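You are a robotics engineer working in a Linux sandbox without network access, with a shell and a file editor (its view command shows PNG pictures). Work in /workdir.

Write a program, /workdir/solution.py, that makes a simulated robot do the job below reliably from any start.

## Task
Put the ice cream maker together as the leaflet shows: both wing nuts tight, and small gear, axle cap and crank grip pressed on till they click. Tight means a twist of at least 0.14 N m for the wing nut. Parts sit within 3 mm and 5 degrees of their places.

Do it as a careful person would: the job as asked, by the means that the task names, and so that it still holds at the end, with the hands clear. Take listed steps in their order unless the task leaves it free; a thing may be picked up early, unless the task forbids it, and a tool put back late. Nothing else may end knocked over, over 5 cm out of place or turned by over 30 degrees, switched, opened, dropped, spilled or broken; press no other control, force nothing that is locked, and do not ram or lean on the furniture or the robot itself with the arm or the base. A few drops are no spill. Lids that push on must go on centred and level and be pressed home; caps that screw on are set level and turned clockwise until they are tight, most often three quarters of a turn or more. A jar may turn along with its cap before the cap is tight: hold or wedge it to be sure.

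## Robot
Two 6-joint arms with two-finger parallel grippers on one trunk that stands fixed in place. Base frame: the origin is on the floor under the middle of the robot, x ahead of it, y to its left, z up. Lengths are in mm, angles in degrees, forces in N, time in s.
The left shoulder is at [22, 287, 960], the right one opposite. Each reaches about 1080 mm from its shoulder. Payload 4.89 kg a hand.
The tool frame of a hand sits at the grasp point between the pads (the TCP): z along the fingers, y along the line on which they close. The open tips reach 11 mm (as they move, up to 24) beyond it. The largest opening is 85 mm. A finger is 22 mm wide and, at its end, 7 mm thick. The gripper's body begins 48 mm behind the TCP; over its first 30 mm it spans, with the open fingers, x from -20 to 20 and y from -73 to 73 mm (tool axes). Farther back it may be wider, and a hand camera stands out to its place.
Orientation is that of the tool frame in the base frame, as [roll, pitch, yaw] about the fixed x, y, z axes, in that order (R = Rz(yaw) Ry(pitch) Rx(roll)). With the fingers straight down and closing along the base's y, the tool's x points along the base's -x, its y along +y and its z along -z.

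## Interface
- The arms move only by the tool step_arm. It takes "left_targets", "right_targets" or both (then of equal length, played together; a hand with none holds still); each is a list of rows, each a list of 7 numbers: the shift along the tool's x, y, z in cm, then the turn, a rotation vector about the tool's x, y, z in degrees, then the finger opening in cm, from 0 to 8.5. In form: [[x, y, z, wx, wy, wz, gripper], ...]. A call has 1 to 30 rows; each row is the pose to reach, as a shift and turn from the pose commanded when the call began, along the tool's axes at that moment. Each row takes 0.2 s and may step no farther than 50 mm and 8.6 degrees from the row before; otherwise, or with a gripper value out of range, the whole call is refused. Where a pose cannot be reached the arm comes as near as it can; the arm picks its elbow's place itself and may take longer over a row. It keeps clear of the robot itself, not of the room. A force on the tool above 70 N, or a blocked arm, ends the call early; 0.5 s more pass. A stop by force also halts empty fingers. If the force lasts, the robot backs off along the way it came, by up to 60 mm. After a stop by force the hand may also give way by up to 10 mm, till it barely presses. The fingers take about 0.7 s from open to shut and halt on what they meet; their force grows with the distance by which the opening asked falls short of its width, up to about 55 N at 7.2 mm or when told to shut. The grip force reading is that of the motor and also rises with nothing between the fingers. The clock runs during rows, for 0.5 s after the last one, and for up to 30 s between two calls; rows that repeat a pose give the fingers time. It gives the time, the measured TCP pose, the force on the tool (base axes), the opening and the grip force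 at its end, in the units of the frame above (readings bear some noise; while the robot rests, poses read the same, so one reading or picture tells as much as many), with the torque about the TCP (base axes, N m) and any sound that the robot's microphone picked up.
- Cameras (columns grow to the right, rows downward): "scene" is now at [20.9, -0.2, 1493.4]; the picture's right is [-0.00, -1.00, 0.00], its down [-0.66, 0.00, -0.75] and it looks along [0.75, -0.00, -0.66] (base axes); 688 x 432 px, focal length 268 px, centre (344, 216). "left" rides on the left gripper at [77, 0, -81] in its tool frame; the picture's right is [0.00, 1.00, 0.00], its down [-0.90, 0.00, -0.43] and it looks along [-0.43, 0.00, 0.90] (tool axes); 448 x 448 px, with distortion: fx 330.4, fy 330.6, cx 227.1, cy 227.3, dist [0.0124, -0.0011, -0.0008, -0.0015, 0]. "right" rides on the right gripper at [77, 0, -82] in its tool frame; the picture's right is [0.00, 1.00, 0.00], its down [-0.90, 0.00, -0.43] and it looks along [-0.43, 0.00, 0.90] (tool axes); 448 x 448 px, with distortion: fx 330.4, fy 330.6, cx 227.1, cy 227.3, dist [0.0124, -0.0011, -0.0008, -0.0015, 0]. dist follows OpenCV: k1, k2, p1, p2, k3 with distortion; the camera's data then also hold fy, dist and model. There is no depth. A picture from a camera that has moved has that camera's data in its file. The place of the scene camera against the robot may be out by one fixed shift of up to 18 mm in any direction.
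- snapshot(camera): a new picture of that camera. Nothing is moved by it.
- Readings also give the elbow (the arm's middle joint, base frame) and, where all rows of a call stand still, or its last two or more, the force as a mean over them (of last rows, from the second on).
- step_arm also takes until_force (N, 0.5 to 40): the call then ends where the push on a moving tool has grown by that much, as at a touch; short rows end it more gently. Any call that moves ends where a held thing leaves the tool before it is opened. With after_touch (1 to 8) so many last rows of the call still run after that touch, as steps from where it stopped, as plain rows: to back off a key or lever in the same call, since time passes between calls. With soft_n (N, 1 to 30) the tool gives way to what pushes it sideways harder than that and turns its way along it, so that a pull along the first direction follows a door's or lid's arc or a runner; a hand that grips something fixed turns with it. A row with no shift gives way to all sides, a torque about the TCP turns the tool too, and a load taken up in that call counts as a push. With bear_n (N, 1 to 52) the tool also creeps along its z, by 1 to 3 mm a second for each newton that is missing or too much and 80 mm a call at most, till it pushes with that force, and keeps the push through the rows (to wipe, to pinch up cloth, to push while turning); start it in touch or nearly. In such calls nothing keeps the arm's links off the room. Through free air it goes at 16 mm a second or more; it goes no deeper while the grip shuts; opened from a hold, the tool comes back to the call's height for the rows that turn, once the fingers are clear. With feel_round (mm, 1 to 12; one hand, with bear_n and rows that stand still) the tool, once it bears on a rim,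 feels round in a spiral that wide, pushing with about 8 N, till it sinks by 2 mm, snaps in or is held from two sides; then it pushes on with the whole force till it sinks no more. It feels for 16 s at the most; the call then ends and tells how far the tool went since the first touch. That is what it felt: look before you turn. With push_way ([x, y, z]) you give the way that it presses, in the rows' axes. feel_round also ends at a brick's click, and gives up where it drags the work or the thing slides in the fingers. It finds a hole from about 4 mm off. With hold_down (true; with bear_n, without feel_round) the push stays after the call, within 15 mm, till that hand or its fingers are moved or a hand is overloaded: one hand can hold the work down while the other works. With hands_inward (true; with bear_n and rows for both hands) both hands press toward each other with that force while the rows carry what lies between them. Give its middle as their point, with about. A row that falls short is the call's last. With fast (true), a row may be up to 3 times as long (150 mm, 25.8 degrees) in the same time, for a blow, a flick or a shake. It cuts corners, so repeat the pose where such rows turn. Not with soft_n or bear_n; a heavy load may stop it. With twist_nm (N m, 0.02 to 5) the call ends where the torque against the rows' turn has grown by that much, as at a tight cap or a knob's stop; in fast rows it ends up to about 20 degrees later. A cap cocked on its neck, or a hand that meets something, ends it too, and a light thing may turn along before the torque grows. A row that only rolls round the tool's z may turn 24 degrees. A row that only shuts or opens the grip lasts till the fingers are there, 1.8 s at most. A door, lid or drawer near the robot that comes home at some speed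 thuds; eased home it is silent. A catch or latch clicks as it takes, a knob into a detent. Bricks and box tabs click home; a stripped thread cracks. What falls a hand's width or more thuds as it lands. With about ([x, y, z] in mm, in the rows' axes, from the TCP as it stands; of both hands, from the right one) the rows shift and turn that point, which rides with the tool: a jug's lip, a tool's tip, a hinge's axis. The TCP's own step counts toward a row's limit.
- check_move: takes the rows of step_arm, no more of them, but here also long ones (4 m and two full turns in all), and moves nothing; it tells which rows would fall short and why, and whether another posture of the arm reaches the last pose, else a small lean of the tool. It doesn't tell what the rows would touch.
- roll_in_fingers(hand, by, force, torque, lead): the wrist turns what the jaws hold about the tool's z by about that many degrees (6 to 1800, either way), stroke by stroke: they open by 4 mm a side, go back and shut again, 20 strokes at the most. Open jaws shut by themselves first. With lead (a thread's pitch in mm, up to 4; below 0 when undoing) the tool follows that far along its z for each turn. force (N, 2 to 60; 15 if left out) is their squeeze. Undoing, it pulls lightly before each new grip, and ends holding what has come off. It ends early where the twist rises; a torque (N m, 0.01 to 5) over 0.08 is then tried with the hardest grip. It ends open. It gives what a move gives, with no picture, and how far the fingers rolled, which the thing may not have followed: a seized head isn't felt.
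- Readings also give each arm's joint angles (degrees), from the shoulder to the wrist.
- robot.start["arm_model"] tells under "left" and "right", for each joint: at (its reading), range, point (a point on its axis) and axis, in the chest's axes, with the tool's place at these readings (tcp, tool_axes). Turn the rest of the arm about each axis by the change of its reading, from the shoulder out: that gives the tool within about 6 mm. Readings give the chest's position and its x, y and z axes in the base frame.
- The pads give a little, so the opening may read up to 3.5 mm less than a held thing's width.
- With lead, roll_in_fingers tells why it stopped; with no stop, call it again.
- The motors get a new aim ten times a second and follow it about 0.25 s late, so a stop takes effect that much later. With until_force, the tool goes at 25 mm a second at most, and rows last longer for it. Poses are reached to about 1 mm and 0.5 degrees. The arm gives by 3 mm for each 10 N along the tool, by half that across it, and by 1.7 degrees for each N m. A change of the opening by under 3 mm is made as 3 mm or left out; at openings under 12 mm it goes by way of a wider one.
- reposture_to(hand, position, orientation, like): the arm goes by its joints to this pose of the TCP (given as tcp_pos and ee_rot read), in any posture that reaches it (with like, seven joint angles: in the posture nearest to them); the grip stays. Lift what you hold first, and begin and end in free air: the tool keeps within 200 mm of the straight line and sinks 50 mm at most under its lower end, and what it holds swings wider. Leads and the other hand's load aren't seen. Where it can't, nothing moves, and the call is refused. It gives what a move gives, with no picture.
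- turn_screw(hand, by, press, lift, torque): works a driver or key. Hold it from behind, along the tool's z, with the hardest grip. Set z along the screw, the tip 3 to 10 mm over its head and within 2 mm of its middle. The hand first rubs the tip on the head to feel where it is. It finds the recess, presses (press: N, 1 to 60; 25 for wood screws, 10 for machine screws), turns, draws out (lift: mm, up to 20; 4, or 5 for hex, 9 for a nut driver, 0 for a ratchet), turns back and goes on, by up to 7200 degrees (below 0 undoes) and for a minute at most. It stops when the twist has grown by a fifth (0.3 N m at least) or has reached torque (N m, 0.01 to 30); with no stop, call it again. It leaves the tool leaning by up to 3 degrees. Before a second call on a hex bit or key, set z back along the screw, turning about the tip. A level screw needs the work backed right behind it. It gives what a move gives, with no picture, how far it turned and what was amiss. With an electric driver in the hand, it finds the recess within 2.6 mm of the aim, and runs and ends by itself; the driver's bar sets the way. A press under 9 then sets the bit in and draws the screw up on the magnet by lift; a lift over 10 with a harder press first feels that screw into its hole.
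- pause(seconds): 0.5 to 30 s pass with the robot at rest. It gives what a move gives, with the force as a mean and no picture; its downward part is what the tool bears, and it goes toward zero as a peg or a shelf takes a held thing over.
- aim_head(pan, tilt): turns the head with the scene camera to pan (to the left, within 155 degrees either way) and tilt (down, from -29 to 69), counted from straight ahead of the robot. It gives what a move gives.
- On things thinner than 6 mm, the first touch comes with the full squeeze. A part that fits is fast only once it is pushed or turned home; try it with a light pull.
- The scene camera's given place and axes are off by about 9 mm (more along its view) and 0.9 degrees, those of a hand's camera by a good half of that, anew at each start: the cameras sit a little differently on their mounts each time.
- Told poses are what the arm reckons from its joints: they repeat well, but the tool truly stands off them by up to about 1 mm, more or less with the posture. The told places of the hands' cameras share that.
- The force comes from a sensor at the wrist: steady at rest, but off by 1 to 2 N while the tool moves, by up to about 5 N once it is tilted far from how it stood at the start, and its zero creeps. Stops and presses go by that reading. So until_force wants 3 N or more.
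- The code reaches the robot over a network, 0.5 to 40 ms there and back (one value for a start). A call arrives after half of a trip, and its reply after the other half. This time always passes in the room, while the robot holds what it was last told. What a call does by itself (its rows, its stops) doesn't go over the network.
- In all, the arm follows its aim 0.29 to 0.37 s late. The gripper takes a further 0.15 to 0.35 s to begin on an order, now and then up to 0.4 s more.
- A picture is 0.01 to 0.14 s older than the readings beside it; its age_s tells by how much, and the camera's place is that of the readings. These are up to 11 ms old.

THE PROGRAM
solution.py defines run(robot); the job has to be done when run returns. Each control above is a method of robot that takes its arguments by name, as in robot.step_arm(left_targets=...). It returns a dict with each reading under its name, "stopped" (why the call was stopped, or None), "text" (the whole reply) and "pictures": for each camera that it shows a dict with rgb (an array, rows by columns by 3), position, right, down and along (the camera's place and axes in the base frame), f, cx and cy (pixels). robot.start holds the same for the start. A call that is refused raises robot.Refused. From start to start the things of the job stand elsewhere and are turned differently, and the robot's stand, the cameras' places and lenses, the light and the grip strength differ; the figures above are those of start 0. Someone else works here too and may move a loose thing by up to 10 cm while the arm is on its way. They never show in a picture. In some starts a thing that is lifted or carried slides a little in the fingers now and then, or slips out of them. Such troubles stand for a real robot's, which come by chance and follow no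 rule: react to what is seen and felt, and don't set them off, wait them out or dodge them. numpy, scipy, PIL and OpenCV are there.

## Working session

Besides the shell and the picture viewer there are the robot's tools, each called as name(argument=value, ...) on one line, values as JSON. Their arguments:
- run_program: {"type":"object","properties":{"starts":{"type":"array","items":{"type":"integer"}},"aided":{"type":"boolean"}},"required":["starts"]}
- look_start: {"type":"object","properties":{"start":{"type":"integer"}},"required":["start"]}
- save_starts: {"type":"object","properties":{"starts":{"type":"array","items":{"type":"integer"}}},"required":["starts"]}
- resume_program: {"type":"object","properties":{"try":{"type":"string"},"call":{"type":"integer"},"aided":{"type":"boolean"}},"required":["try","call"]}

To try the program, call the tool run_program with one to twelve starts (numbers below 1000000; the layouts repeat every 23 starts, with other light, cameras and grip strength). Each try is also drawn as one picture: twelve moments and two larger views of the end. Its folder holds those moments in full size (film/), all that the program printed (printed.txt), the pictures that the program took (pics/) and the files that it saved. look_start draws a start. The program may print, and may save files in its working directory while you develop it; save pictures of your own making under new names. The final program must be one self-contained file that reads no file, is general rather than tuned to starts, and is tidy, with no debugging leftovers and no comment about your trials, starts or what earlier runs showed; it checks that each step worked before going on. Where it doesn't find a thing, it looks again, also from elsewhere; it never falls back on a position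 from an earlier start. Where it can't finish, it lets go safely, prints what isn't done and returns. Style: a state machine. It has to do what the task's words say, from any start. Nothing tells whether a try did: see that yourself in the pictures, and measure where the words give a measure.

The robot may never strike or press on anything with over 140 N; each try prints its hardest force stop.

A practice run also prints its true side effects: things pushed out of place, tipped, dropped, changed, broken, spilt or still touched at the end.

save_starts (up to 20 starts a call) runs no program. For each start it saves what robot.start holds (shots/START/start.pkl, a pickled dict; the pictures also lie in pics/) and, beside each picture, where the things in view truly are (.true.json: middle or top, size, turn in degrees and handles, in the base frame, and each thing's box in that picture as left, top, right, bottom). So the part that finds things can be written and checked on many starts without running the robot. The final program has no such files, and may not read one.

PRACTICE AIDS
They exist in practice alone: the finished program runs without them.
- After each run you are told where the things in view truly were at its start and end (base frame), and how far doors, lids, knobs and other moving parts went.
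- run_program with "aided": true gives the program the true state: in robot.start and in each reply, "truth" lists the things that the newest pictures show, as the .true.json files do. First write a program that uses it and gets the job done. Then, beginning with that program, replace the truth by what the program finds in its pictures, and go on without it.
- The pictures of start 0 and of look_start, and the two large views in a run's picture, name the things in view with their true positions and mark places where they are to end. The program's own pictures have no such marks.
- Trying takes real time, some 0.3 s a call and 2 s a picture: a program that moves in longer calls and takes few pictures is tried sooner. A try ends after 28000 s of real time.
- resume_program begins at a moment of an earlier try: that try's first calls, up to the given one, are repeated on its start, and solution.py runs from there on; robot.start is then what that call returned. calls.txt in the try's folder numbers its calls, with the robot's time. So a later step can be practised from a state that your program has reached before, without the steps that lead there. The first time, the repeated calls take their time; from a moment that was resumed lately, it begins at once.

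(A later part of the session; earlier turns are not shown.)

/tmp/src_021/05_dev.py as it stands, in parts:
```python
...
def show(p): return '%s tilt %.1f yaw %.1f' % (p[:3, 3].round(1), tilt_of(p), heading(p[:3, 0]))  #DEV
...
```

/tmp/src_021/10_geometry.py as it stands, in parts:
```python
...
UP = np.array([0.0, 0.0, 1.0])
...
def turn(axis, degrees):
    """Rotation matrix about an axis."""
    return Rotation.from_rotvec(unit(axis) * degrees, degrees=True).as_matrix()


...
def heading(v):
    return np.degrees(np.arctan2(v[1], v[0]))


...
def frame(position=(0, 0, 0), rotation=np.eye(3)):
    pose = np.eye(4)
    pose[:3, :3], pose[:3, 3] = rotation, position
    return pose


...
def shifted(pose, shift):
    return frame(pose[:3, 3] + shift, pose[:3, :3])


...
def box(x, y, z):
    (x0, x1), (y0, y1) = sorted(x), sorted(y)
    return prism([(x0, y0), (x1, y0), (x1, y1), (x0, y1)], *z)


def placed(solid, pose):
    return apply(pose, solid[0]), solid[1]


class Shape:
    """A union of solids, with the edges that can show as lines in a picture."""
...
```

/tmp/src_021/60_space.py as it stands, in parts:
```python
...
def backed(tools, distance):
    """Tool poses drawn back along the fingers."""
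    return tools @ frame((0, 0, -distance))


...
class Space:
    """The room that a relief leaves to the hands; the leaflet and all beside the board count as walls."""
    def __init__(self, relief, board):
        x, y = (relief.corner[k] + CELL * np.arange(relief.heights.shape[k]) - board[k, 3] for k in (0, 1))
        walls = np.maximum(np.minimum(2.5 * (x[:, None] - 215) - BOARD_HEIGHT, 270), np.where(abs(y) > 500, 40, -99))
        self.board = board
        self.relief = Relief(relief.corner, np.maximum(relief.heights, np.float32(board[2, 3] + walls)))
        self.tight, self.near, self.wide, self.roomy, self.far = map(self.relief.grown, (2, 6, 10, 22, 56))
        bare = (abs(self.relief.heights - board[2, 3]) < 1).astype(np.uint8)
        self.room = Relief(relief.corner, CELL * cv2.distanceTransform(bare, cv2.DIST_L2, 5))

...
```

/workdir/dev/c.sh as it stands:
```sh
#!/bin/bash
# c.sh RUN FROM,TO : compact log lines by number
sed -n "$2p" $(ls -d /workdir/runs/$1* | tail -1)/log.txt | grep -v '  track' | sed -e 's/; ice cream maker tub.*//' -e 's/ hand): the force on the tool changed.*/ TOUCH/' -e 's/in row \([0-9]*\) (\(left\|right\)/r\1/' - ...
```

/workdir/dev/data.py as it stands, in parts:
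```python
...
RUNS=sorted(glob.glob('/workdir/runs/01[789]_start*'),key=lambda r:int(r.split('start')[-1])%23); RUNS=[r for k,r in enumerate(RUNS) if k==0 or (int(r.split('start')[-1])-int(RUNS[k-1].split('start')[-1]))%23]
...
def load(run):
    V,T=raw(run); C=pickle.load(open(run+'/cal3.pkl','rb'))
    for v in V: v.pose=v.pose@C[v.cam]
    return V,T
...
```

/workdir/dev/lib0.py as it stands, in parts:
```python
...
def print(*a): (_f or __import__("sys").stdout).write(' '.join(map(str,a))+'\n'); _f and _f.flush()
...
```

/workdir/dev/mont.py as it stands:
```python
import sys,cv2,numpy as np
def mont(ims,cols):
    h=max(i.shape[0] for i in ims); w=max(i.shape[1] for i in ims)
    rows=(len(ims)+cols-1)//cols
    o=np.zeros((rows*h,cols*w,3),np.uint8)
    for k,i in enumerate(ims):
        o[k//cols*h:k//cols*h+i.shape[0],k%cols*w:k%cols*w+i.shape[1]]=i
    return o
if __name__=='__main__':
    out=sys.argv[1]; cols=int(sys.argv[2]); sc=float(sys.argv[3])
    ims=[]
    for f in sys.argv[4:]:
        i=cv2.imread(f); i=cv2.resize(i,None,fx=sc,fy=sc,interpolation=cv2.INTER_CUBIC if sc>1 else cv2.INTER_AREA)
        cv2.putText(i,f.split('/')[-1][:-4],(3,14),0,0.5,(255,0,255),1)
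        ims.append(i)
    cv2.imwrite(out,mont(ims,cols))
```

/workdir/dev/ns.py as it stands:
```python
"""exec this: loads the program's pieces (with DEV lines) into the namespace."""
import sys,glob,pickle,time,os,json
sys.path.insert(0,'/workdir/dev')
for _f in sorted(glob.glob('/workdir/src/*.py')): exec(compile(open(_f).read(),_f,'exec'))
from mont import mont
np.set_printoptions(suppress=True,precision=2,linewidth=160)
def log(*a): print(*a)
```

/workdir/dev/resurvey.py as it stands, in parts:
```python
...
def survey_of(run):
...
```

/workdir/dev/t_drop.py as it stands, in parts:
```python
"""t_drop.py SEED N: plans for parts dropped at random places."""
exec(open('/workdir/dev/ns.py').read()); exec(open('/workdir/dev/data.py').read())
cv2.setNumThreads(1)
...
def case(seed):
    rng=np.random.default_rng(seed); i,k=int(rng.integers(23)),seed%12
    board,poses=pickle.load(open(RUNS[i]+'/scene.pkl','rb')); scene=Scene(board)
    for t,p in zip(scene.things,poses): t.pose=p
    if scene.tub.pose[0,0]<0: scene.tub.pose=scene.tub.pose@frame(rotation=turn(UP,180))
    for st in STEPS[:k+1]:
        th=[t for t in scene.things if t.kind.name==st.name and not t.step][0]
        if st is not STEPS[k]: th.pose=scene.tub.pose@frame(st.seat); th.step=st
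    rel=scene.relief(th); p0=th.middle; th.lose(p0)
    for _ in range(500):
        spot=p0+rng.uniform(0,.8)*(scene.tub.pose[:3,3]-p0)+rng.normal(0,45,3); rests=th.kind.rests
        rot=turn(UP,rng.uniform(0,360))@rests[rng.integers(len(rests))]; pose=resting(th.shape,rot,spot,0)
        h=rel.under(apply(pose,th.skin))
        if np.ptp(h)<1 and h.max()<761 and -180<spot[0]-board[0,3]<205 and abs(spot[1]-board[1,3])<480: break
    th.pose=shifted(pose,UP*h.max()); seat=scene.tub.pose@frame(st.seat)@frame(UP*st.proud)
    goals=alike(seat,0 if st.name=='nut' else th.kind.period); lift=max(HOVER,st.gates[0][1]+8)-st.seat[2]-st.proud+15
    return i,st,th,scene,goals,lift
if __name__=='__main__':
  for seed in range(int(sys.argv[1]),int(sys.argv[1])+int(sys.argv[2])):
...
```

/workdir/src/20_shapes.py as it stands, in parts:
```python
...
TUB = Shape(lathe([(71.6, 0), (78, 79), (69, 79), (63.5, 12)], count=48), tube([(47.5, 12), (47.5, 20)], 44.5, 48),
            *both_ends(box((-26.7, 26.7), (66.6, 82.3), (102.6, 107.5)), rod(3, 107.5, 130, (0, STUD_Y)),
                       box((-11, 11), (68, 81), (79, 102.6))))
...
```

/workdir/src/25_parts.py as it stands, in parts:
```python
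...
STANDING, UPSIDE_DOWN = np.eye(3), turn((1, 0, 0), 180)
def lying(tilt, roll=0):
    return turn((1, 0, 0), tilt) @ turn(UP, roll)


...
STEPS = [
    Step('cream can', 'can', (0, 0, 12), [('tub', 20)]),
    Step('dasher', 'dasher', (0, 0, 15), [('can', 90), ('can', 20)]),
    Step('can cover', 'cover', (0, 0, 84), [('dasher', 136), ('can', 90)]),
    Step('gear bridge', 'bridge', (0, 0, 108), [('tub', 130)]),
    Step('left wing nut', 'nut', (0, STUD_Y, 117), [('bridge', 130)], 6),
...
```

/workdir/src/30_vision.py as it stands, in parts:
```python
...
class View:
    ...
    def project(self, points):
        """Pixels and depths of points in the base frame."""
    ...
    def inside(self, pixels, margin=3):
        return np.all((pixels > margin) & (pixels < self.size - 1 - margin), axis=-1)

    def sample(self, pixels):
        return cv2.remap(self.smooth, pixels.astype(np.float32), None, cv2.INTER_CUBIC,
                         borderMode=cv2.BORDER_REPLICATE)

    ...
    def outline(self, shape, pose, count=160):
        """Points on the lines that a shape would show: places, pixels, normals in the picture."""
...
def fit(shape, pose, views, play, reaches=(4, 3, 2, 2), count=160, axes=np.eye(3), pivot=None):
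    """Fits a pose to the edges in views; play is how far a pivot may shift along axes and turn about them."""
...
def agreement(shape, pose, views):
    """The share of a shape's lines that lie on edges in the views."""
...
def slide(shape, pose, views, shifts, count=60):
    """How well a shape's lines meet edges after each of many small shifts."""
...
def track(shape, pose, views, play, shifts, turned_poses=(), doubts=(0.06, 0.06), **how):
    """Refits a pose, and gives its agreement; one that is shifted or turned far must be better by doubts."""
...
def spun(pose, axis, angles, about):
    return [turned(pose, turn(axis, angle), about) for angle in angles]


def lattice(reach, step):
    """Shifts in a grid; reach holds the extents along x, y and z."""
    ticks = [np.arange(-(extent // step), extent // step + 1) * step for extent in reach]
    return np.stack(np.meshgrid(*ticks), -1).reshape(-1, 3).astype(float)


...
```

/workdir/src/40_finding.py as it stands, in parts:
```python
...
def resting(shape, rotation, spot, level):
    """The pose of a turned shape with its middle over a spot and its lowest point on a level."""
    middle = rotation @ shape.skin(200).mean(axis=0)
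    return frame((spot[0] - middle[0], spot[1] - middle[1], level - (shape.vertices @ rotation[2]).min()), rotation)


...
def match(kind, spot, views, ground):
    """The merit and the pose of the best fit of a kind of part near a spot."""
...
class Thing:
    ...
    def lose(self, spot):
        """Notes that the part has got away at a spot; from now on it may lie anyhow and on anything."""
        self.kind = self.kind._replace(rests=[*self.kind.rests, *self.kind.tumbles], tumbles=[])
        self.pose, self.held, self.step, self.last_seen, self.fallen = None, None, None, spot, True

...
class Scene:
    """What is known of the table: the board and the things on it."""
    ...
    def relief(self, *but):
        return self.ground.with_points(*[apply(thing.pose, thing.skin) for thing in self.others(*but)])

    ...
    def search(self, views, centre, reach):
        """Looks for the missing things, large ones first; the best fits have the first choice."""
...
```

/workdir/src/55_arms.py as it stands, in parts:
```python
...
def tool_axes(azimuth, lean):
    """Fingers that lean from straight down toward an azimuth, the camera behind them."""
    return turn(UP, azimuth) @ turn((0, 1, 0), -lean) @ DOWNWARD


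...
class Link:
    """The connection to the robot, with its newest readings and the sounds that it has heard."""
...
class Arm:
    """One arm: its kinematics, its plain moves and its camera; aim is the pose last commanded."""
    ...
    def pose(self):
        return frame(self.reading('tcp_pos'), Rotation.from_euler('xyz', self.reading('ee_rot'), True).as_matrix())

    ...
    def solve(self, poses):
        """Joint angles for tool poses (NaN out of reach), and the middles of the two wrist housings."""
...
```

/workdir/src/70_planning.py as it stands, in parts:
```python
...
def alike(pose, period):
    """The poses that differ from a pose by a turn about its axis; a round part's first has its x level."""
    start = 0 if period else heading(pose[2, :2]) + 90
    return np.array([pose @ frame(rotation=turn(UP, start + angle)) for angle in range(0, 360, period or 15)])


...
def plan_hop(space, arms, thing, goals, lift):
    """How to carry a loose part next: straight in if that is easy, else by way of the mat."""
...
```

```bash
cd /workdir; python3 - <<'E'
import re,glob
for f in sorted(glob.glob('runs/027*/log.txt')):
    L=open(f).read().splitlines(); lean=None
    for i,l in enumerate(L):
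        if l.startswith('screw lean'): lean=l.split()[2]
        if re.match(r'stroke .* twist 0\.\d',l):
            j=i-1
            while not L[j].startswith(('stroke','screw')): j-=1
            out=[]
            for m in L[j+1:i]+[L[i+1]]:
                F=eval(re.search(r' F(\[.*?\])',m)[1]); T=eval(re.search(r' T(\[.*?\])',m)[1])
                out.append('%s%.2f/%.0f'%('S' if 'twist_nm' in m else '',T[2],(F[0]**2+F[1]**2)**.5))
            mach=[x for x in L[:i] if x.startswith('machine')][-1].split('yaw')[1].split()[0]; m2=[x for x in L[i:] if x.startswith('machine')][0].split('yaw')[1].split()[0]
            print(f[14:17],lean,mach,m2,*out)
E
cat > /tmp/t.py <<'E'
exec(open('/workdir/dev/ns.py').read())
class R: start=pickle.load(open('/workdir/shots/0/start.pkl','rb'))
L=Link(R); arms=[Arm(L,h) for h in('left','right')]
for x,y in ((890,0),(890,23.5),(890,-26.5),(890,73),(890,123),(900,0),(840,0)):
    p=np.array([x,y,882.]); a=arms[0] if y>=0 else arms[1]
    print(x,y,[ (lean,round(float(a.solve(frame(p)@backed(frame(rotation=tool_axes(heading(p-a.base),lean)),22))[0][2]),1),round(float(a.solve(frame(p+UP*35)@backed(frame(rotation=tool_axes(heading(p-a.base),lean)),22))[0][2]),1)) for lean in (0,2,4,6,8)])
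E
python3 /tmp/t.py; grep -n "base bridge" runs/027_start163/log.txt | cut -c1-70
```

```text
139 0.0 -0.4 -1.2 0.00/1 S-0.10/1 0.13/1 0.17/1 0.23/1 0.01/1
139 0.0 -0.5 -0.4 0.00/0 S-0.11/1 0.10/0 0.16/0 0.23/1 0.01/0
142 0.0 0.1 0.2 -0.02/1 S-0.12/0 0.14/1 0.16/1 0.16/2 0.24/1 -0.02/1
142 0.0 -0.3 -1.8 -0.01/1 S-0.09/1 0.14/1 0.13/1 0.18/1 0.20/1 0.26/2 -0.01/1
154 1.0 -1.1 -1.7 -0.01/1 S-0.13/1 0.13/2 0.17/1 0.23/2 -0.02/1
154 0.0 -2.4 -3.5 0.00/1 S-0.09/1 0.08/1 0.20/0 0.24/0 0.02/1
155 1.0 -0.9 -1.8 0.01/1 S-0.11/3 0.12/0 0.20/2 0.22/1 0.26/3 0.00/1
155 0.0 -1.3 -1.2 0.00/2 S-0.11/2 0.17/2 0.18/2 0.23/2 0.00/1
161 1.0 -1.0 -1.5 -0.02/0 S-0.10/2 0.13/0 0.16/1 0.19/1 0.21/0 -0.01/1
161 0.0 -1.2 -1.4 -0.02/0 S-0.12/0 0.08/0 0.12/0 0.19/1 0.22/1 -0.01/0
162 0.0 0.6 0.4 0.01/0 S-0.12/1 0.15/1 0.19/1 0.22/0 0.25/1 0.00/0
162 0.0 0.2 0.2 -0.01/1 S-0.11/1 0.12/1 0.17/1 0.19/1 0.24/2 -0.02/1
163 8.0 -0.5 0.0 -0.01/0 S-0.10/3 0.07/3 0.09/3 0.08/3 0.17/3 0.20/3 0.25/3 -0.02/0
163 0.0 -0.0 -0.1 0.00/1 S-0.08/0 0.12/1 0.13/1 0.16/0 0.20/1 0.27/1 0.00/1
164 8.0 -0.2 -7.8 0.00/1 S-0.11/1 0.13/1 0.16/1 0.17/3 0.15/3 0.16/3 0.18/3 0.18/4 0.01/1
164 8.0 -7.8 -16.7 S-0.17/0 0.09/0 0.05/0 0.02/2 0.03/3 0.20/2 0.22/2 0.18/3 0.16/4 0.17/4 0.20/5 0.01/0
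164 0.0 -16.1 -16.0 0.00/0 S-0.14/1 0.17/0 0.17/1 0.21/1 0.25/1 -0.01/0
165 0.0 -0.7 -1.5 -0.01/0 S-0.15/1 0.12/1 0.17/1 0.20/0 0.24/1 -0.04/1
165 0.0 -1.3 -0.7 -0.01/0 S-0.14/1 0.14/0 0.16/1 0.25/0 0.01/0
166 1.0 -0.6 -1.0 0.00/0 S-0.08/1 0.14/1 0.17/0 0.20/1 0.20/0 0.28/1 0.03/0
166 0.0 -0.7 -0.8 0.04/0 S-0.11/1 0.18/0 0.24/1 0.28/0 0.04/0
167 2.0 -0.1 -1.1 -0.01/1 S-0.10/0 0.15/0 0.15/0 0.20/1 0.21/1 0.28/1 0.00/0
167 8.0 -0.9 -3.6 -0.01/1 S-0.14/2 0.13/2 0.13/2 0.19/2 0.21/1 0.27/4 -0.03/1
168 0.0 0.6 0.9 0.00/1 S-0.09/1 0.13/0 0.17/1 0.18/1 0.21/1 0.28/1 0.01/1
168 0.0 0.2 -0.8 0.00/1 S-0.12/1 0.17/1 0.18/1 0.20/0 0.28/0 0.00/0
890 0 [(0, nan, nan), (2, nan, nan), (4, nan, nan), (6, 12.5, nan), (8, 21.6, 14.3)]
890 23.5 [(0, nan, nan), (2, nan, nan), (4, 13.2, nan), (6, 22.1, 14.8), (8, 28.3, 23.1)]
890 -26.5 [(0, nan, nan), (2, nan, nan), (4, 14.7, nan), (6, 23.0, 16.1), (8, 29.0, 23.9)]
890 73 [(0, 13.6, nan), (2, 22.4, 14.9), (4, 28.6, 23.2), (6, 33.7, 29.3), (8, 38.1, 34.3)]
890 123 [(0, 27.6, 21.7), (2, 32.9, 28.1), (4, 37.4, 33.4), (6, 41.5, 37.9), (8, 45.2, 41.9)]
900 0 [(0, nan, nan), (2, nan, nan), (4, nan, nan), (6, nan, nan), (8, 13.5, nan)]
840 0 [(0, 24.9, 18.3), (2, 30.7, 25.6), (4, 35.5, 31.2), (6, 39.8, 36.0), (8, 43.6, 40.2)]
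254:  base bridge 0.42 [ -0.2  -0.6 108.2] tilt 0.1 yaw 0.2 #37
274:  base bridge 0.41 [ -0.2  -0.8 108.2] tilt 0.1 yaw 0.3 #41
386:  base bridge 0.34 [  0.2  -0.7 108.2] tilt 0.1 yaw -0.1 #50
393:  base bridge 0.43 [  0.6  -0.7 108.2] tilt 0.1 yaw -0.3 #53
413:  base bridge 0.48 [  0.6  -0.6 108.2] tilt 0.1 yaw -0.3 #57
533:  base bridge 0.53 [  0.6  -0.7 108.2] tilt 0.1 yaw -0.3 #71
571:  base bridge 0.52 [  0.5  -0.9 108.2] tilt 0.1 yaw -0.3 #78
622:  base bridge 0.45 [  0.6  -2.1 108.2] tilt 0.1 yaw -0.3 #86
690:  base bridge 0.34 [  0.2  -3.1 108.3] tilt 0.1 yaw -0.5 #94
726:  base bridge 0.48 [  0.7  -3.  108.3] tilt 0.1 yaw 0.1 #99
762:  base bridge 0.47 [  0.3  -2.8 108.3] tilt 0.1 yaw -0.2 #105
823:  base bridge 0.48 [  0.1  -2.6 108.3] tilt 0.1 yaw -0.4 #113
858:  base bridge 0.45 [  0.2  -2.5 108.3] tilt 0.1 yaw -0.4 #118
894:  base bridge 0.39 [  0.1  -1.8 108.3] tilt 0.1 yaw -0.2 #124
```

```bash
cd /workdir; dev/c.sh 027_start139 708,748; S=440 FULL=1 python3 dev/notes.py 027_start139 $(sed -n 740,747p runs/027_start139/log.txt | grep -o '^look.*#[0-9]*' | grep -o '[0-9]*$')
```

```text
 . 451 [956.8] r n18 p[560.2,-419.6,1030.7] F[0.6,-0.2,0] w85.2 
 . 452 [961.5] l n20 p[705.4,-172.7,828.3] F[-2.6,2.5,-0.7] w33.6 
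ready 0.44 of 0.45 [ 0.2 0.3 -0.5] tilt 0.6 yaw 0 #103
 truth crank grip [738,-224,770] yaw 23 tilt 85 z [753,787]
 . 454 [965.1] l n14 {uf4.5} p[728.8,-208.4,786] F[-3,2.6,-0.8] w33.6 
 . 455 [966.7] l n2 p[728.8,-208.4,786.1] F[-3,2.4,-0.9] w22.4 
 . 456 [968.2] l n4 {uf15} p[728.7,-208.2,799.4] F[-2,3.2,-1] w22.4 
== line_up crank grip call 456 time 968.2
 . 457 [969.2] l n1 p[728.1,-208.5,819.8] F[-3.1,2.3,-0.3] w22.4 
 . 458 [972.2] l n26 p[888.3,-87.4,976.7] F[-2.5,2.5,-2.5] w0 r13 hand): the held thing left the tool; the commanded pose is now the measured one [hea
!! TROUBLE Trouble(the move was cut short: stopped r13 hand): the held thing left the tool; the commanded pose is now the measured one)
== recover crank grip call 458 time 972.2
 . 459 [973.9] l n2 p[888.4,-87.3,976.7] F[-2.6,2.4,-2.5] w34 
 . 460 [976.3] l n5 {uf15} p[864,-83.1,1008.6] F[-1.5,2.3,-1.9] w34 
== choose crank grip call 460 time 976.3
== seek crank grip call 460 time 976.3
 . 461 [981.1] l n20 p[560.3,420.4,1029.6] F[0.5,1.2,-1.1] w34 
 . 462 [984.3] r n12 p[828.9,-154.6,963.6] F[0.2,-0.5,0.3] w85.2 
 . 464 [986.8] r n9 p[875.8,-261,906.8] F[0.5,-0.8,-0.3] w85.2 
 . 466 [990.2] r n13 p[905.9,-94.5,985.9] F[-0.4,-0.8,-0.3] w85.2 
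 offer grip 0.7 0.43 [1014. -70. 765.] [1009.1 -75.4 758.6] tilt 84 yaw 164.5 #104
 offer grip 0.57 0.26 [1014. -48. 765.] [1023.1 -41.8 759. ] tilt 85.3 yaw -16.3 #105
 offer grip 0.45 0.14 [1014. -92. 765.] [1028.4 -70.9 758.9] tilt 85.2 yaw -13.6 #106
 offer grip 0.46 0.2 [994. -58. 765.] [1008. -80. 759.1] tilt 85.8 yaw -158.3 #107
 offer grip 0.39 0.07 [990. -80. 765.] [986.8 -85.9 759.2] tilt 86.1 yaw -170.4 #108
 offer grip 0.7 0.43 [1014. -70. 765.] [1009.1 -75.4 758.6] tilt 84 yaw 164.5 #109
 offer grip 0.57 0.26 [1014. -48. 765.] [1023.1 -41.8 759. ] tilt 85.3 yaw -16.3 #110
 offer grip 0.45 0.14 [1014. -92. 765.] [1028.4 -70.9 758.9] tilt 85.2 yaw -13.6 #111
 offer grip 0 0 [896. 26. 910.] [889.1 19.1 771. ] tilt 0 yaw 0 #112
 offer grip 0.46 0.2 [994. -58. 765.] [1008. -80. 759.1] tilt 85.8 yaw -158.3 #113
found grip 0.7 [1014.4 -58.3 760.5] tilt 84 yaw 164.5 roll 15
== look crank grip call 467 time 990.2
 . 468 [997.1] r n14 p[964.1,-146,905.5] F[0.4,-1.1,-0.3] w85.2 
 . 470 [1000] r n11 p[862.2,-59.7,954.9] F[0.3,-0.5,-0.3] w85.2 
 . 472 [1003.4] r n13 p[950.3,-170.2,881.3] F[0,-1.8,-0.4] w85.2 
look 0.66 [1009.6 -75.1 758.5] tilt 83.8 yaw 163.1 #114
 truth crank grip [1014,-58,761] yaw -13 tilt 85 z [744,778]
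== plan crank grip call 473 time 1003.4
plan [1014.5 -57.9 760.5] tilt 83.8 yaw 163.1 roll -11 inf left w 22.6 lean 96.2 to None
!! TROUBLE Trouble(no grasp suits the part)
== recover crank grip call 473 time 1003.4
```

View /tmp/n.png

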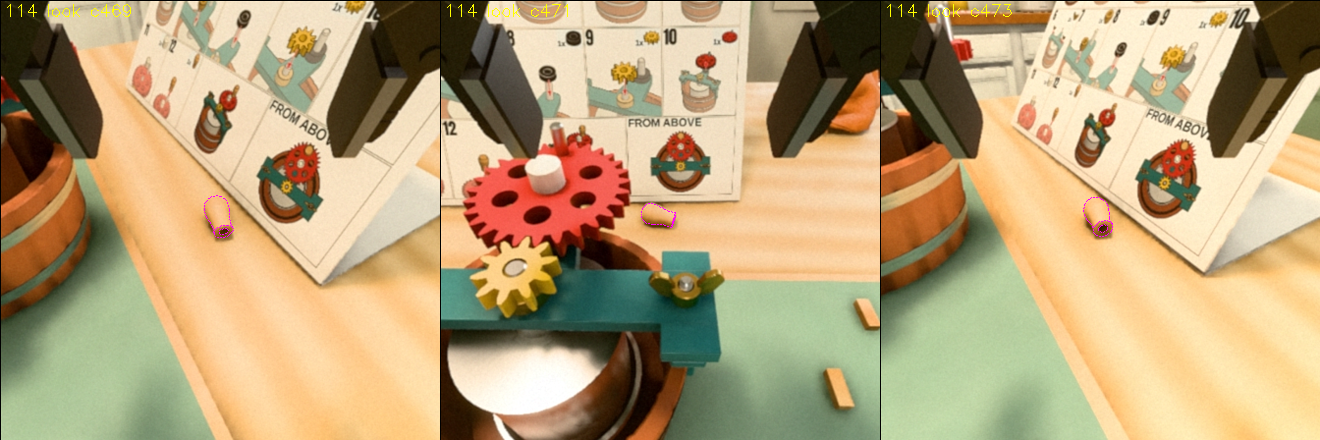

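```bash
cd /workdir; cat > /tmp/t.py <<'E'
exec(open('/workdir/dev/ns.py').read()); exec(open('/workdir/dev/data.py').read())
ims=[]
for i,run in enumerate(RUNS):
    V,T=load(run); board,poses=pickle.load(open(run+'/scene.pkl','rb'))
    X,Y=np.meshgrid(board[0,3]+np.arange(330,140,-2.),board[1,3]+np.arange(560,-560,-2.),indexing='ij'); P=np.stack([X,Y,X*0+750],-1); A=[]
    for v in V:
        px,d=v.project(P); a=v.sample(px); a[~v.inside(px)|(d<50)]=np.nan; A.append(a)
    import warnings; warnings.simplefilter('ignore')
    im=np.nan_to_num(np.nanmedian(A,0)).clip(0,255).astype(np.uint8)[...,::-1].copy()
    for k in (215,250): im[int((330-k)/2),::4]=(255,0,255)
    cv2.putText(im,'%d %d %d'%(i,*board[:2,3].round()),(2,12),0,.45,(255,0,0),1); ims.append(im)
ims+=[0*ims[0]]
cv2.imwrite('/tmp/n.png',np.vstack([np.hstack(ims[i:i+3]) for i in range(0,24,3)]))
E
python3 /tmp/t.py
```

```text
(no output)
```

View /tmp/n.png

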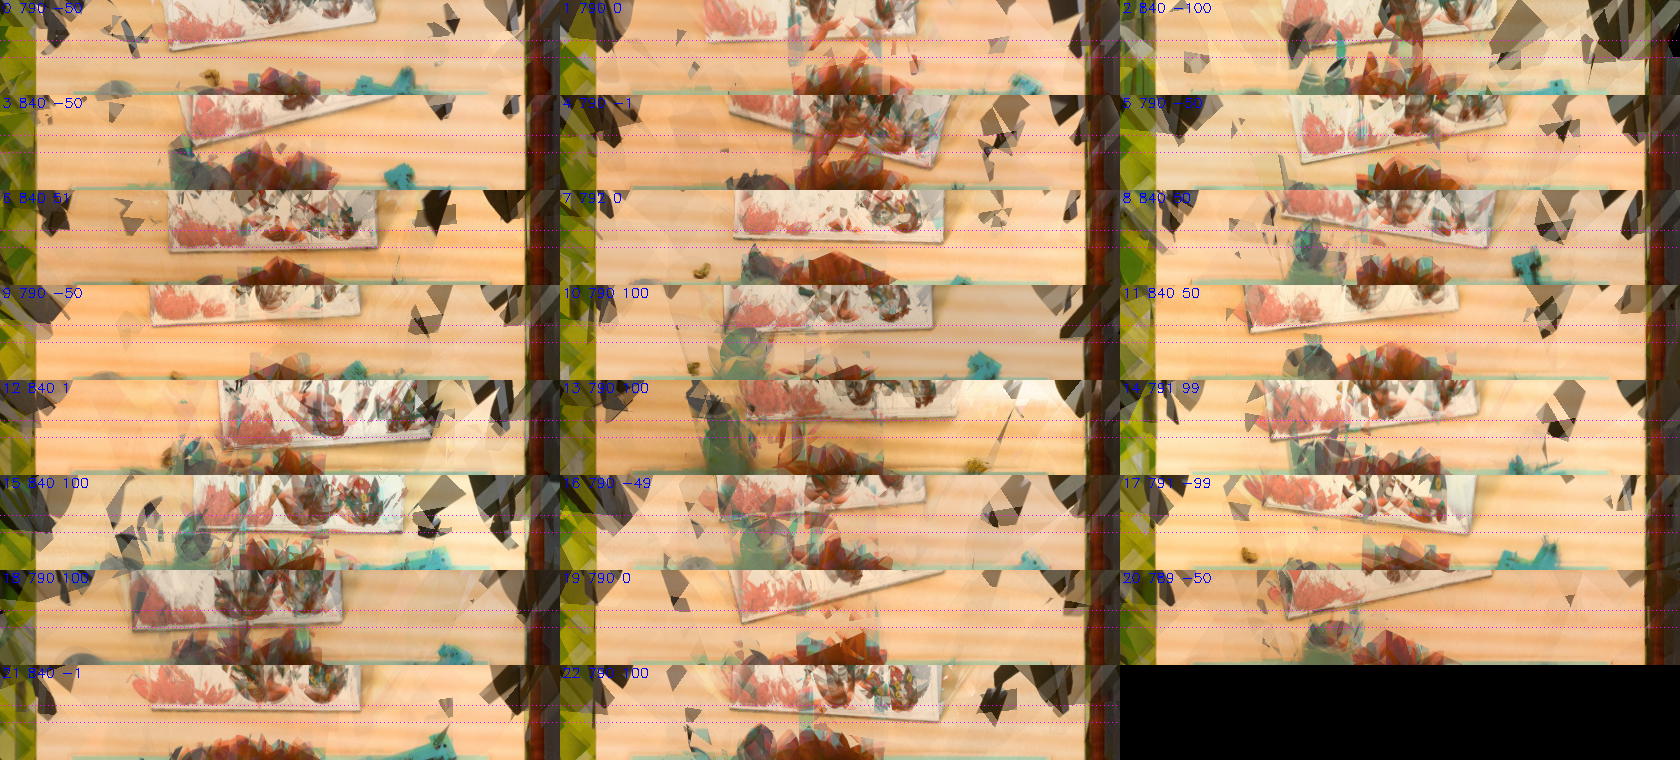

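```bash
cd /workdir; cat > dev/t_leaf.py <<'E'
exec(open('/workdir/dev/ns.py').read()); exec(open('/workdir/dev/data.py').read())
cv2.setNumThreads(1)
def card(w,h,lean): return Shape(placed(box((0,1),(-w/2,w/2),(0,h)),frame(rotation=turn((0,1,0),lean))))
for i,(x,y,yaw) in ((21,(238,48,-0.5)),(6,(208,14,1)),(9,(258,50,3))):
    V,T=load(RUNS[i]); board,poses=pickle.load(open(RUNS[i]+'/scene.pkl','rb'))
    for v in V: v.blockers=v.hand+[(TUB,poses[0])]
    for lean in (10,15,20,25,30,35):
        sh=card(420,297,lean); p=frame(board[:3,3]+(x,y,-9),turn(UP,yaw))
        s,p=track(sh,p,V,(5,5,2,.3,2,2),lattice((12,12,0),1),spun(p,UP,(-2,-1,1,2),p[:3,3]))
        print(i,lean,'%.2f'%s,show(shifted(p,-board[:3,3])),[len(v.outline(sh,p,200)[0]) for v in V])
E
python3 dev/t_leaf.py
```

```text
21 10 0.65 [236.5  48.3  -4.7] tilt 18.6 yaw -0.7 [29, 49, 0, 45, 0, 43, 0, 0, 0, 9, 18, 19, 54, 0, 48, 0, 29, 0, 35, 37]
21 15 0.60 [237.4  48.5  -5.4] tilt 11.3 yaw -0.7 [28, 49, 0, 45, 0, 42, 0, 0, 0, 9, 18, 17, 50, 0, 47, 0, 29, 0, 35, 37]
21 20 0.64 [236.8  48.3  -5. ] tilt 7.9 yaw -0.7 [30, 49, 0, 45, 0, 43, 0, 0, 0, 9, 19, 19, 53, 0, 48, 0, 28, 0, 35, 37]
21 25 0.65 [236.5  48.3  -4.7] tilt 3.6 yaw -0.6 [29, 49, 0, 45, 0, 43, 0, 0, 0, 9, 19, 19, 54, 0, 48, 0, 29, 0, 35, 37]
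21 30 0.65 [236.2  48.3  -4.4] tilt 0.9 yaw -0.6 [30, 49, 0, 45, 0, 42, 0, 0, 0, 9, 18, 19, 54, 0, 49, 0, 29, 0, 35, 37]
21 35 0.64 [235.5  48.1  -3.8] tilt 3.8 yaw -0.6 [35, 50, 0, 46, 0, 43, 0, 0, 0, 9, 23, 27, 57, 0, 49, 0, 28, 0, 36, 37]
6 10 0.47 [206.7  14.1  -4.2] tilt 7.0 yaw 1.3 [37, 71, 42, 69, 4, 54, 16, 46, 0, 0, 31, 70, 31, 60, 5, 43, 0, 6, 4]
6 15 0.61 [206.2  14.4  -3.7] tilt 13.6 yaw 1.0 [42, 69, 42, 68, 4, 55, 15, 42, 0, 0, 36, 68, 30, 60, 5, 44, 0, 5, 4]
6 20 0.61 [206.5  14.4  -3.9] tilt 8.1 yaw 1.0 [43, 69, 42, 70, 4, 55, 15, 42, 0, 0, 37, 68, 30, 60, 5, 44, 0, 5, 4]
6 25 0.62 [206.4  14.3  -3.9] tilt 3.7 yaw 1.0 [41, 69, 42, 68, 4, 55, 16, 42, 0, 0, 36, 67, 30, 60, 5, 44, 0, 5, 4]
6 30 0.62 [206.2  14.3  -3.7] tilt 0.7 yaw 1.0 [42, 69, 42, 69, 4, 55, 16, 41, 0, 0, 36, 67, 30, 61, 5, 44, 0, 5, 7]
6 35 0.61 [205.4  14.4  -2.8] tilt 3.1 yaw 1.0 [43, 68, 43, 71, 5, 56, 15, 41, 0, 0, 36, 67, 30, 63, 5, 43, 0, 5, 7]
9 10 0.70 [256.   48.7  -4.1] tilt 19.7 yaw 3.0 [41, 50, 6, 58, 0, 43, 0, 0, 0, 45, 49, 39, 63, 0, 45, 0, 23, 0, 0, 0]
9 15 0.72 [255.7  48.7  -3.9] tilt 15.2 yaw 2.9 [49, 50, 6, 59, 0, 43, 0, 0, 0, 46, 49, 41, 63, 0, 46, 0, 24, 0, 0, 0]
9 20 0.69 [256.1  48.7  -4.4] tilt 9.2 yaw 3.0 [40, 50, 6, 60, 0, 43, 0, 0, 0, 45, 48, 32, 63, 0, 45, 0, 23, 0, 0, 0]
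9 25 0.70 [255.8  48.7  -4.1] tilt 4.9 yaw 3.0 [40, 50, 6, 58, 0, 43, 0, 0, 0, 45, 49, 42, 63, 0, 46, 0, 24, 0, 0, 0]
9 30 0.72 [255.6  48.7  -3.9] tilt 0.6 yaw 3.0 [49, 50, 6, 59, 0, 43, 0, 0, 0, 46, 49, 40, 63, 0, 45, 0, 23, 0, 0, 0]
9 35 0.70 [255.2  48.7  -3.6] tilt 2.7 yaw 3.1 [51, 49, 6, 59, 0, 43, 0, 0, 0, 45, 49, 41, 63, 0, 47, 0, 23, 0, 0, 0]
```

```bash
cd /workdir; cat > /tmp/t.py <<'E'
exec(open('/workdir/dev/t_drop.py').read().split("if __name__")[0])
def scene_for(i,k):
    board,poses=pickle.load(open(RUNS[i]+'/scene.pkl','rb')); scene=Scene(board)
    for t,p in zip(scene.things,poses): t.pose=p
    if scene.tub.pose[0,0]<0: scene.tub.pose=scene.tub.pose@frame(rotation=turn(UP,180))
    for st in STEPS[:k+1]:
        th=[t for t in scene.things if t.kind.name==st.name and not t.step][0]
        if st is not STEPS[k]: th.pose=scene.tub.pose@frame(st.seat); th.step=st
    return scene,st,th
src=open('/workdir/src/60_space.py').read()
for wall in (215,250,320):
    exec(src.replace('2.5 * (x[:, None] - 215)','1.77 * (x[:, None] - %d)'%wall))
    scene,st,th=scene_for(1,11); th.lose(th.middle)
    th.pose=resting(th.shape,turn(UP,163)@lying(86),np.array([1014.5,-58,0]),750)
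    seat=scene.tub.pose@frame(st.seat)@frame(UP*st.proud); goals=alike(seat,0); lift=40
    hop=plan_hop(Space(scene.relief(th),scene.board),arms,th,goals,lift)
    print(wall,hop.price,hop.arm.name,hop.width,show(hop.start@hop.grasp@frame(rotation=UPSIDE_DOWN)))
E
python3 /tmp/t.py; cat dev/drops.py | head -30
```

```text
215 inf left 22.6 [1020.3  -67.7  760. ] tilt 94.0 yaw -13.0
250 11.356587818684856 right 22.6 [1010.8  -53.4  779.2] tilt 44.2 yaw 85.1
320 11.356587818684856 right 22.6 [1010.8  -53.4  779.2] tilt 44.2 yaw 85.1
import sys,glob,re
for run in sorted(glob.glob('/workdir/runs/%s*/log.txt'%sys.argv[1])):
    L=open(run).read().splitlines()
    for i,l in enumerate(L):
        if l.startswith('!!') and ('left the tool' in l or 'not in the hand' in l):
            j=max(k for k in range(i) if L[k].startswith('plan '))
            st=[x for x in L[:i] if x.startswith('==')][-1]
            print(run.split('/')[-2][-3:],st.split(' call')[0],'|',re.sub(r'.*roll','roll',L[j])[:70])
            for x in [x for x in L[j:i] if x.startswith('    . ')][-3:]:
                x=re.sub(r'T\[.*?\] ','',x); x=re.sub(r'; the comm.*?one','',x); print('    ',x[6:150].replace(', ',','))
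            nx=[k for k in range(i,len(L)) if L[k].startswith(('look ','check '))][:1]
            for k in nx: print('     ->',L[k][:60],L[k+1][10:].split('; ice')[0][:150])
```

```bash
cd /workdir; cat > dev/t_leaf.py <<'E'
exec(open('/workdir/dev/resurvey.py').read().split("if __name__")[0])
cv2.setNumThreads(1)
def log(*a): pass
LEAFLET=Shape(placed(box((0,1),(-210,210),(0,297)),frame(UP*4.5,turn((0,1,0),29.3))))
def slab(shape, views, pose):
    for reach, angles in (((110, 0, 0), np.arange(-20, 20.1, 0.5)), ((4, 130, 0), [0])):
        shifts = lattice(reach, 1.5)
        slid = [(slide(shape, start, views, shifts, 120), start) for start in spun(pose, UP, angles, pose[:3, 3])]
        scores, start = max(slid, key=lambda pair: pair[0].max())
        pose = shifted(start, shifts[np.argmax(scores)])
    return fit(shape, pose, views, (5, 5, 0.3, 0.02, 0.02, 2), count=300)
runs=sorted(glob.glob('/workdir/runs/02[4-7]_*'))[int(sys.argv[1])::2]
for run in runs:
    V,scene=survey_of(os.path.basename(run)); B=scene.board; g=B@frame((265,0,-9))
    t0=time.time(); p=slab(LEAFLET,V,g); t1=time.time()
    s,q=track(LEAFLET,g,V,(3,3,.3,.02,.02,1),lattice((60,130,0),4),spun(g,UP,np.arange(-18,19,1.5),g[:3,3])); t2=time.time()
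    print(run[-3:],int(run.split('start')[1])%23,'%.2f'%agreement(LEAFLET,p,V),(p-B)[:2,3].round(),'%.0f'%heading(p[:3,0]),'| %.2f'%s,(q-B)[:2,3].round(),'%.0f'%heading(q[:3,0]),'%.0fs %.0fs'%(t1-t0,t2-t1),flush=True)
E
(python3 dev/t_leaf.py 0 > /tmp/a.txt & python3 dev/t_leaf.py 1 > /tmp/b.txt; wait); cat /tmp/a.txt /tmp/b.txt | sort -k2 -n
```

```text
115 0 0.57 [255.  14.] 8 | 0.59 [254.  14.] 8 1s 1s
161 0 0.68 [254.  14.] 8 | 0.69 [254.  14.] 8 1s 1s
139 1 0.59 [250.  57.] 2 | 0.59 [250.  57.] 2 1s 1s
139 1 0.62 [250.  57.] 2 | 0.62 [250.  57.] 2 1s 1s
163 2 0.52 [247.  18.] 6 | 0.53 [247.  18.] 6 1s 1s
118 3 0.60 [273. -25.] 14 | 0.61 [273. -25.] 14 1s 1s
165 4 0.61 [235.  20.] -15 | 0.61 [235.  21.] -15 1s 1s
144 6 0.51 [207.  15.] 1 | 0.51 [207.  15.] 1 1s 1s
167 6 0.54 [207.  15.] 1 | 0.54 [207.  15.] 1 1s 1s
122 7 0.58 [226.   4.] -2 | 0.58 [226.   4.] -2 1s 1s
124 9 0.55 [257.  49.] 3 | 0.56 [257.  49.] 3 1s 1s
150 12 0.60 [197. -92.] 4 | 0.38 [206. -94.] 4 1s 1s
129 14 0.60 [232.  53.] 7 | 0.61 [232.  53.] 7 1s 1s
154 16 0.44 [253.  36.] 5 | 0.44 [253.  35.] 5 1s 1s
154 16 0.46 [253.  35.] 5 | 0.47 [253.  35.] 5 1s 1s
133 18 0.55 [214.  86.] 3 | 0.56 [214.  86.] 3 1s 1s
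156 18 0.56 [214.  86.] 3 | 0.57 [214.  86.] 3 1s 1s
158 20 0.51 [272.  22.] 12 | 0.52 [273.  22.] 12 1s 1sTraceback (most recent call last):
  File "/workdir/dev/t_leaf.py", line 14, in <module>
    V,scene=survey_of(os.path.basename(run)); B=scene.board; g=B@frame((265,0,-9))
            ~~~~~~~~~^^^^^^^^^^^^^^^^^^^^^^^
  File "<string>", line 16, in survey_of
  File "/workdir/src/40_finding.py", line 202, in find_board
    return fit(BOARD, pose, views, (5, 5, 0.3, 0.02, 0.02, 2), count=300)
  File "/workdir/src/30_vision.py", line 169, in fit
    points, offsets, weights, gradient = map(np.concatenate, zip(*seen))
    ^^^^^^^^^^^^^^^^^^^^^^^^^^^^^^^^^^
ValueError: not enough values to unpack (expected 4, got 0)
```

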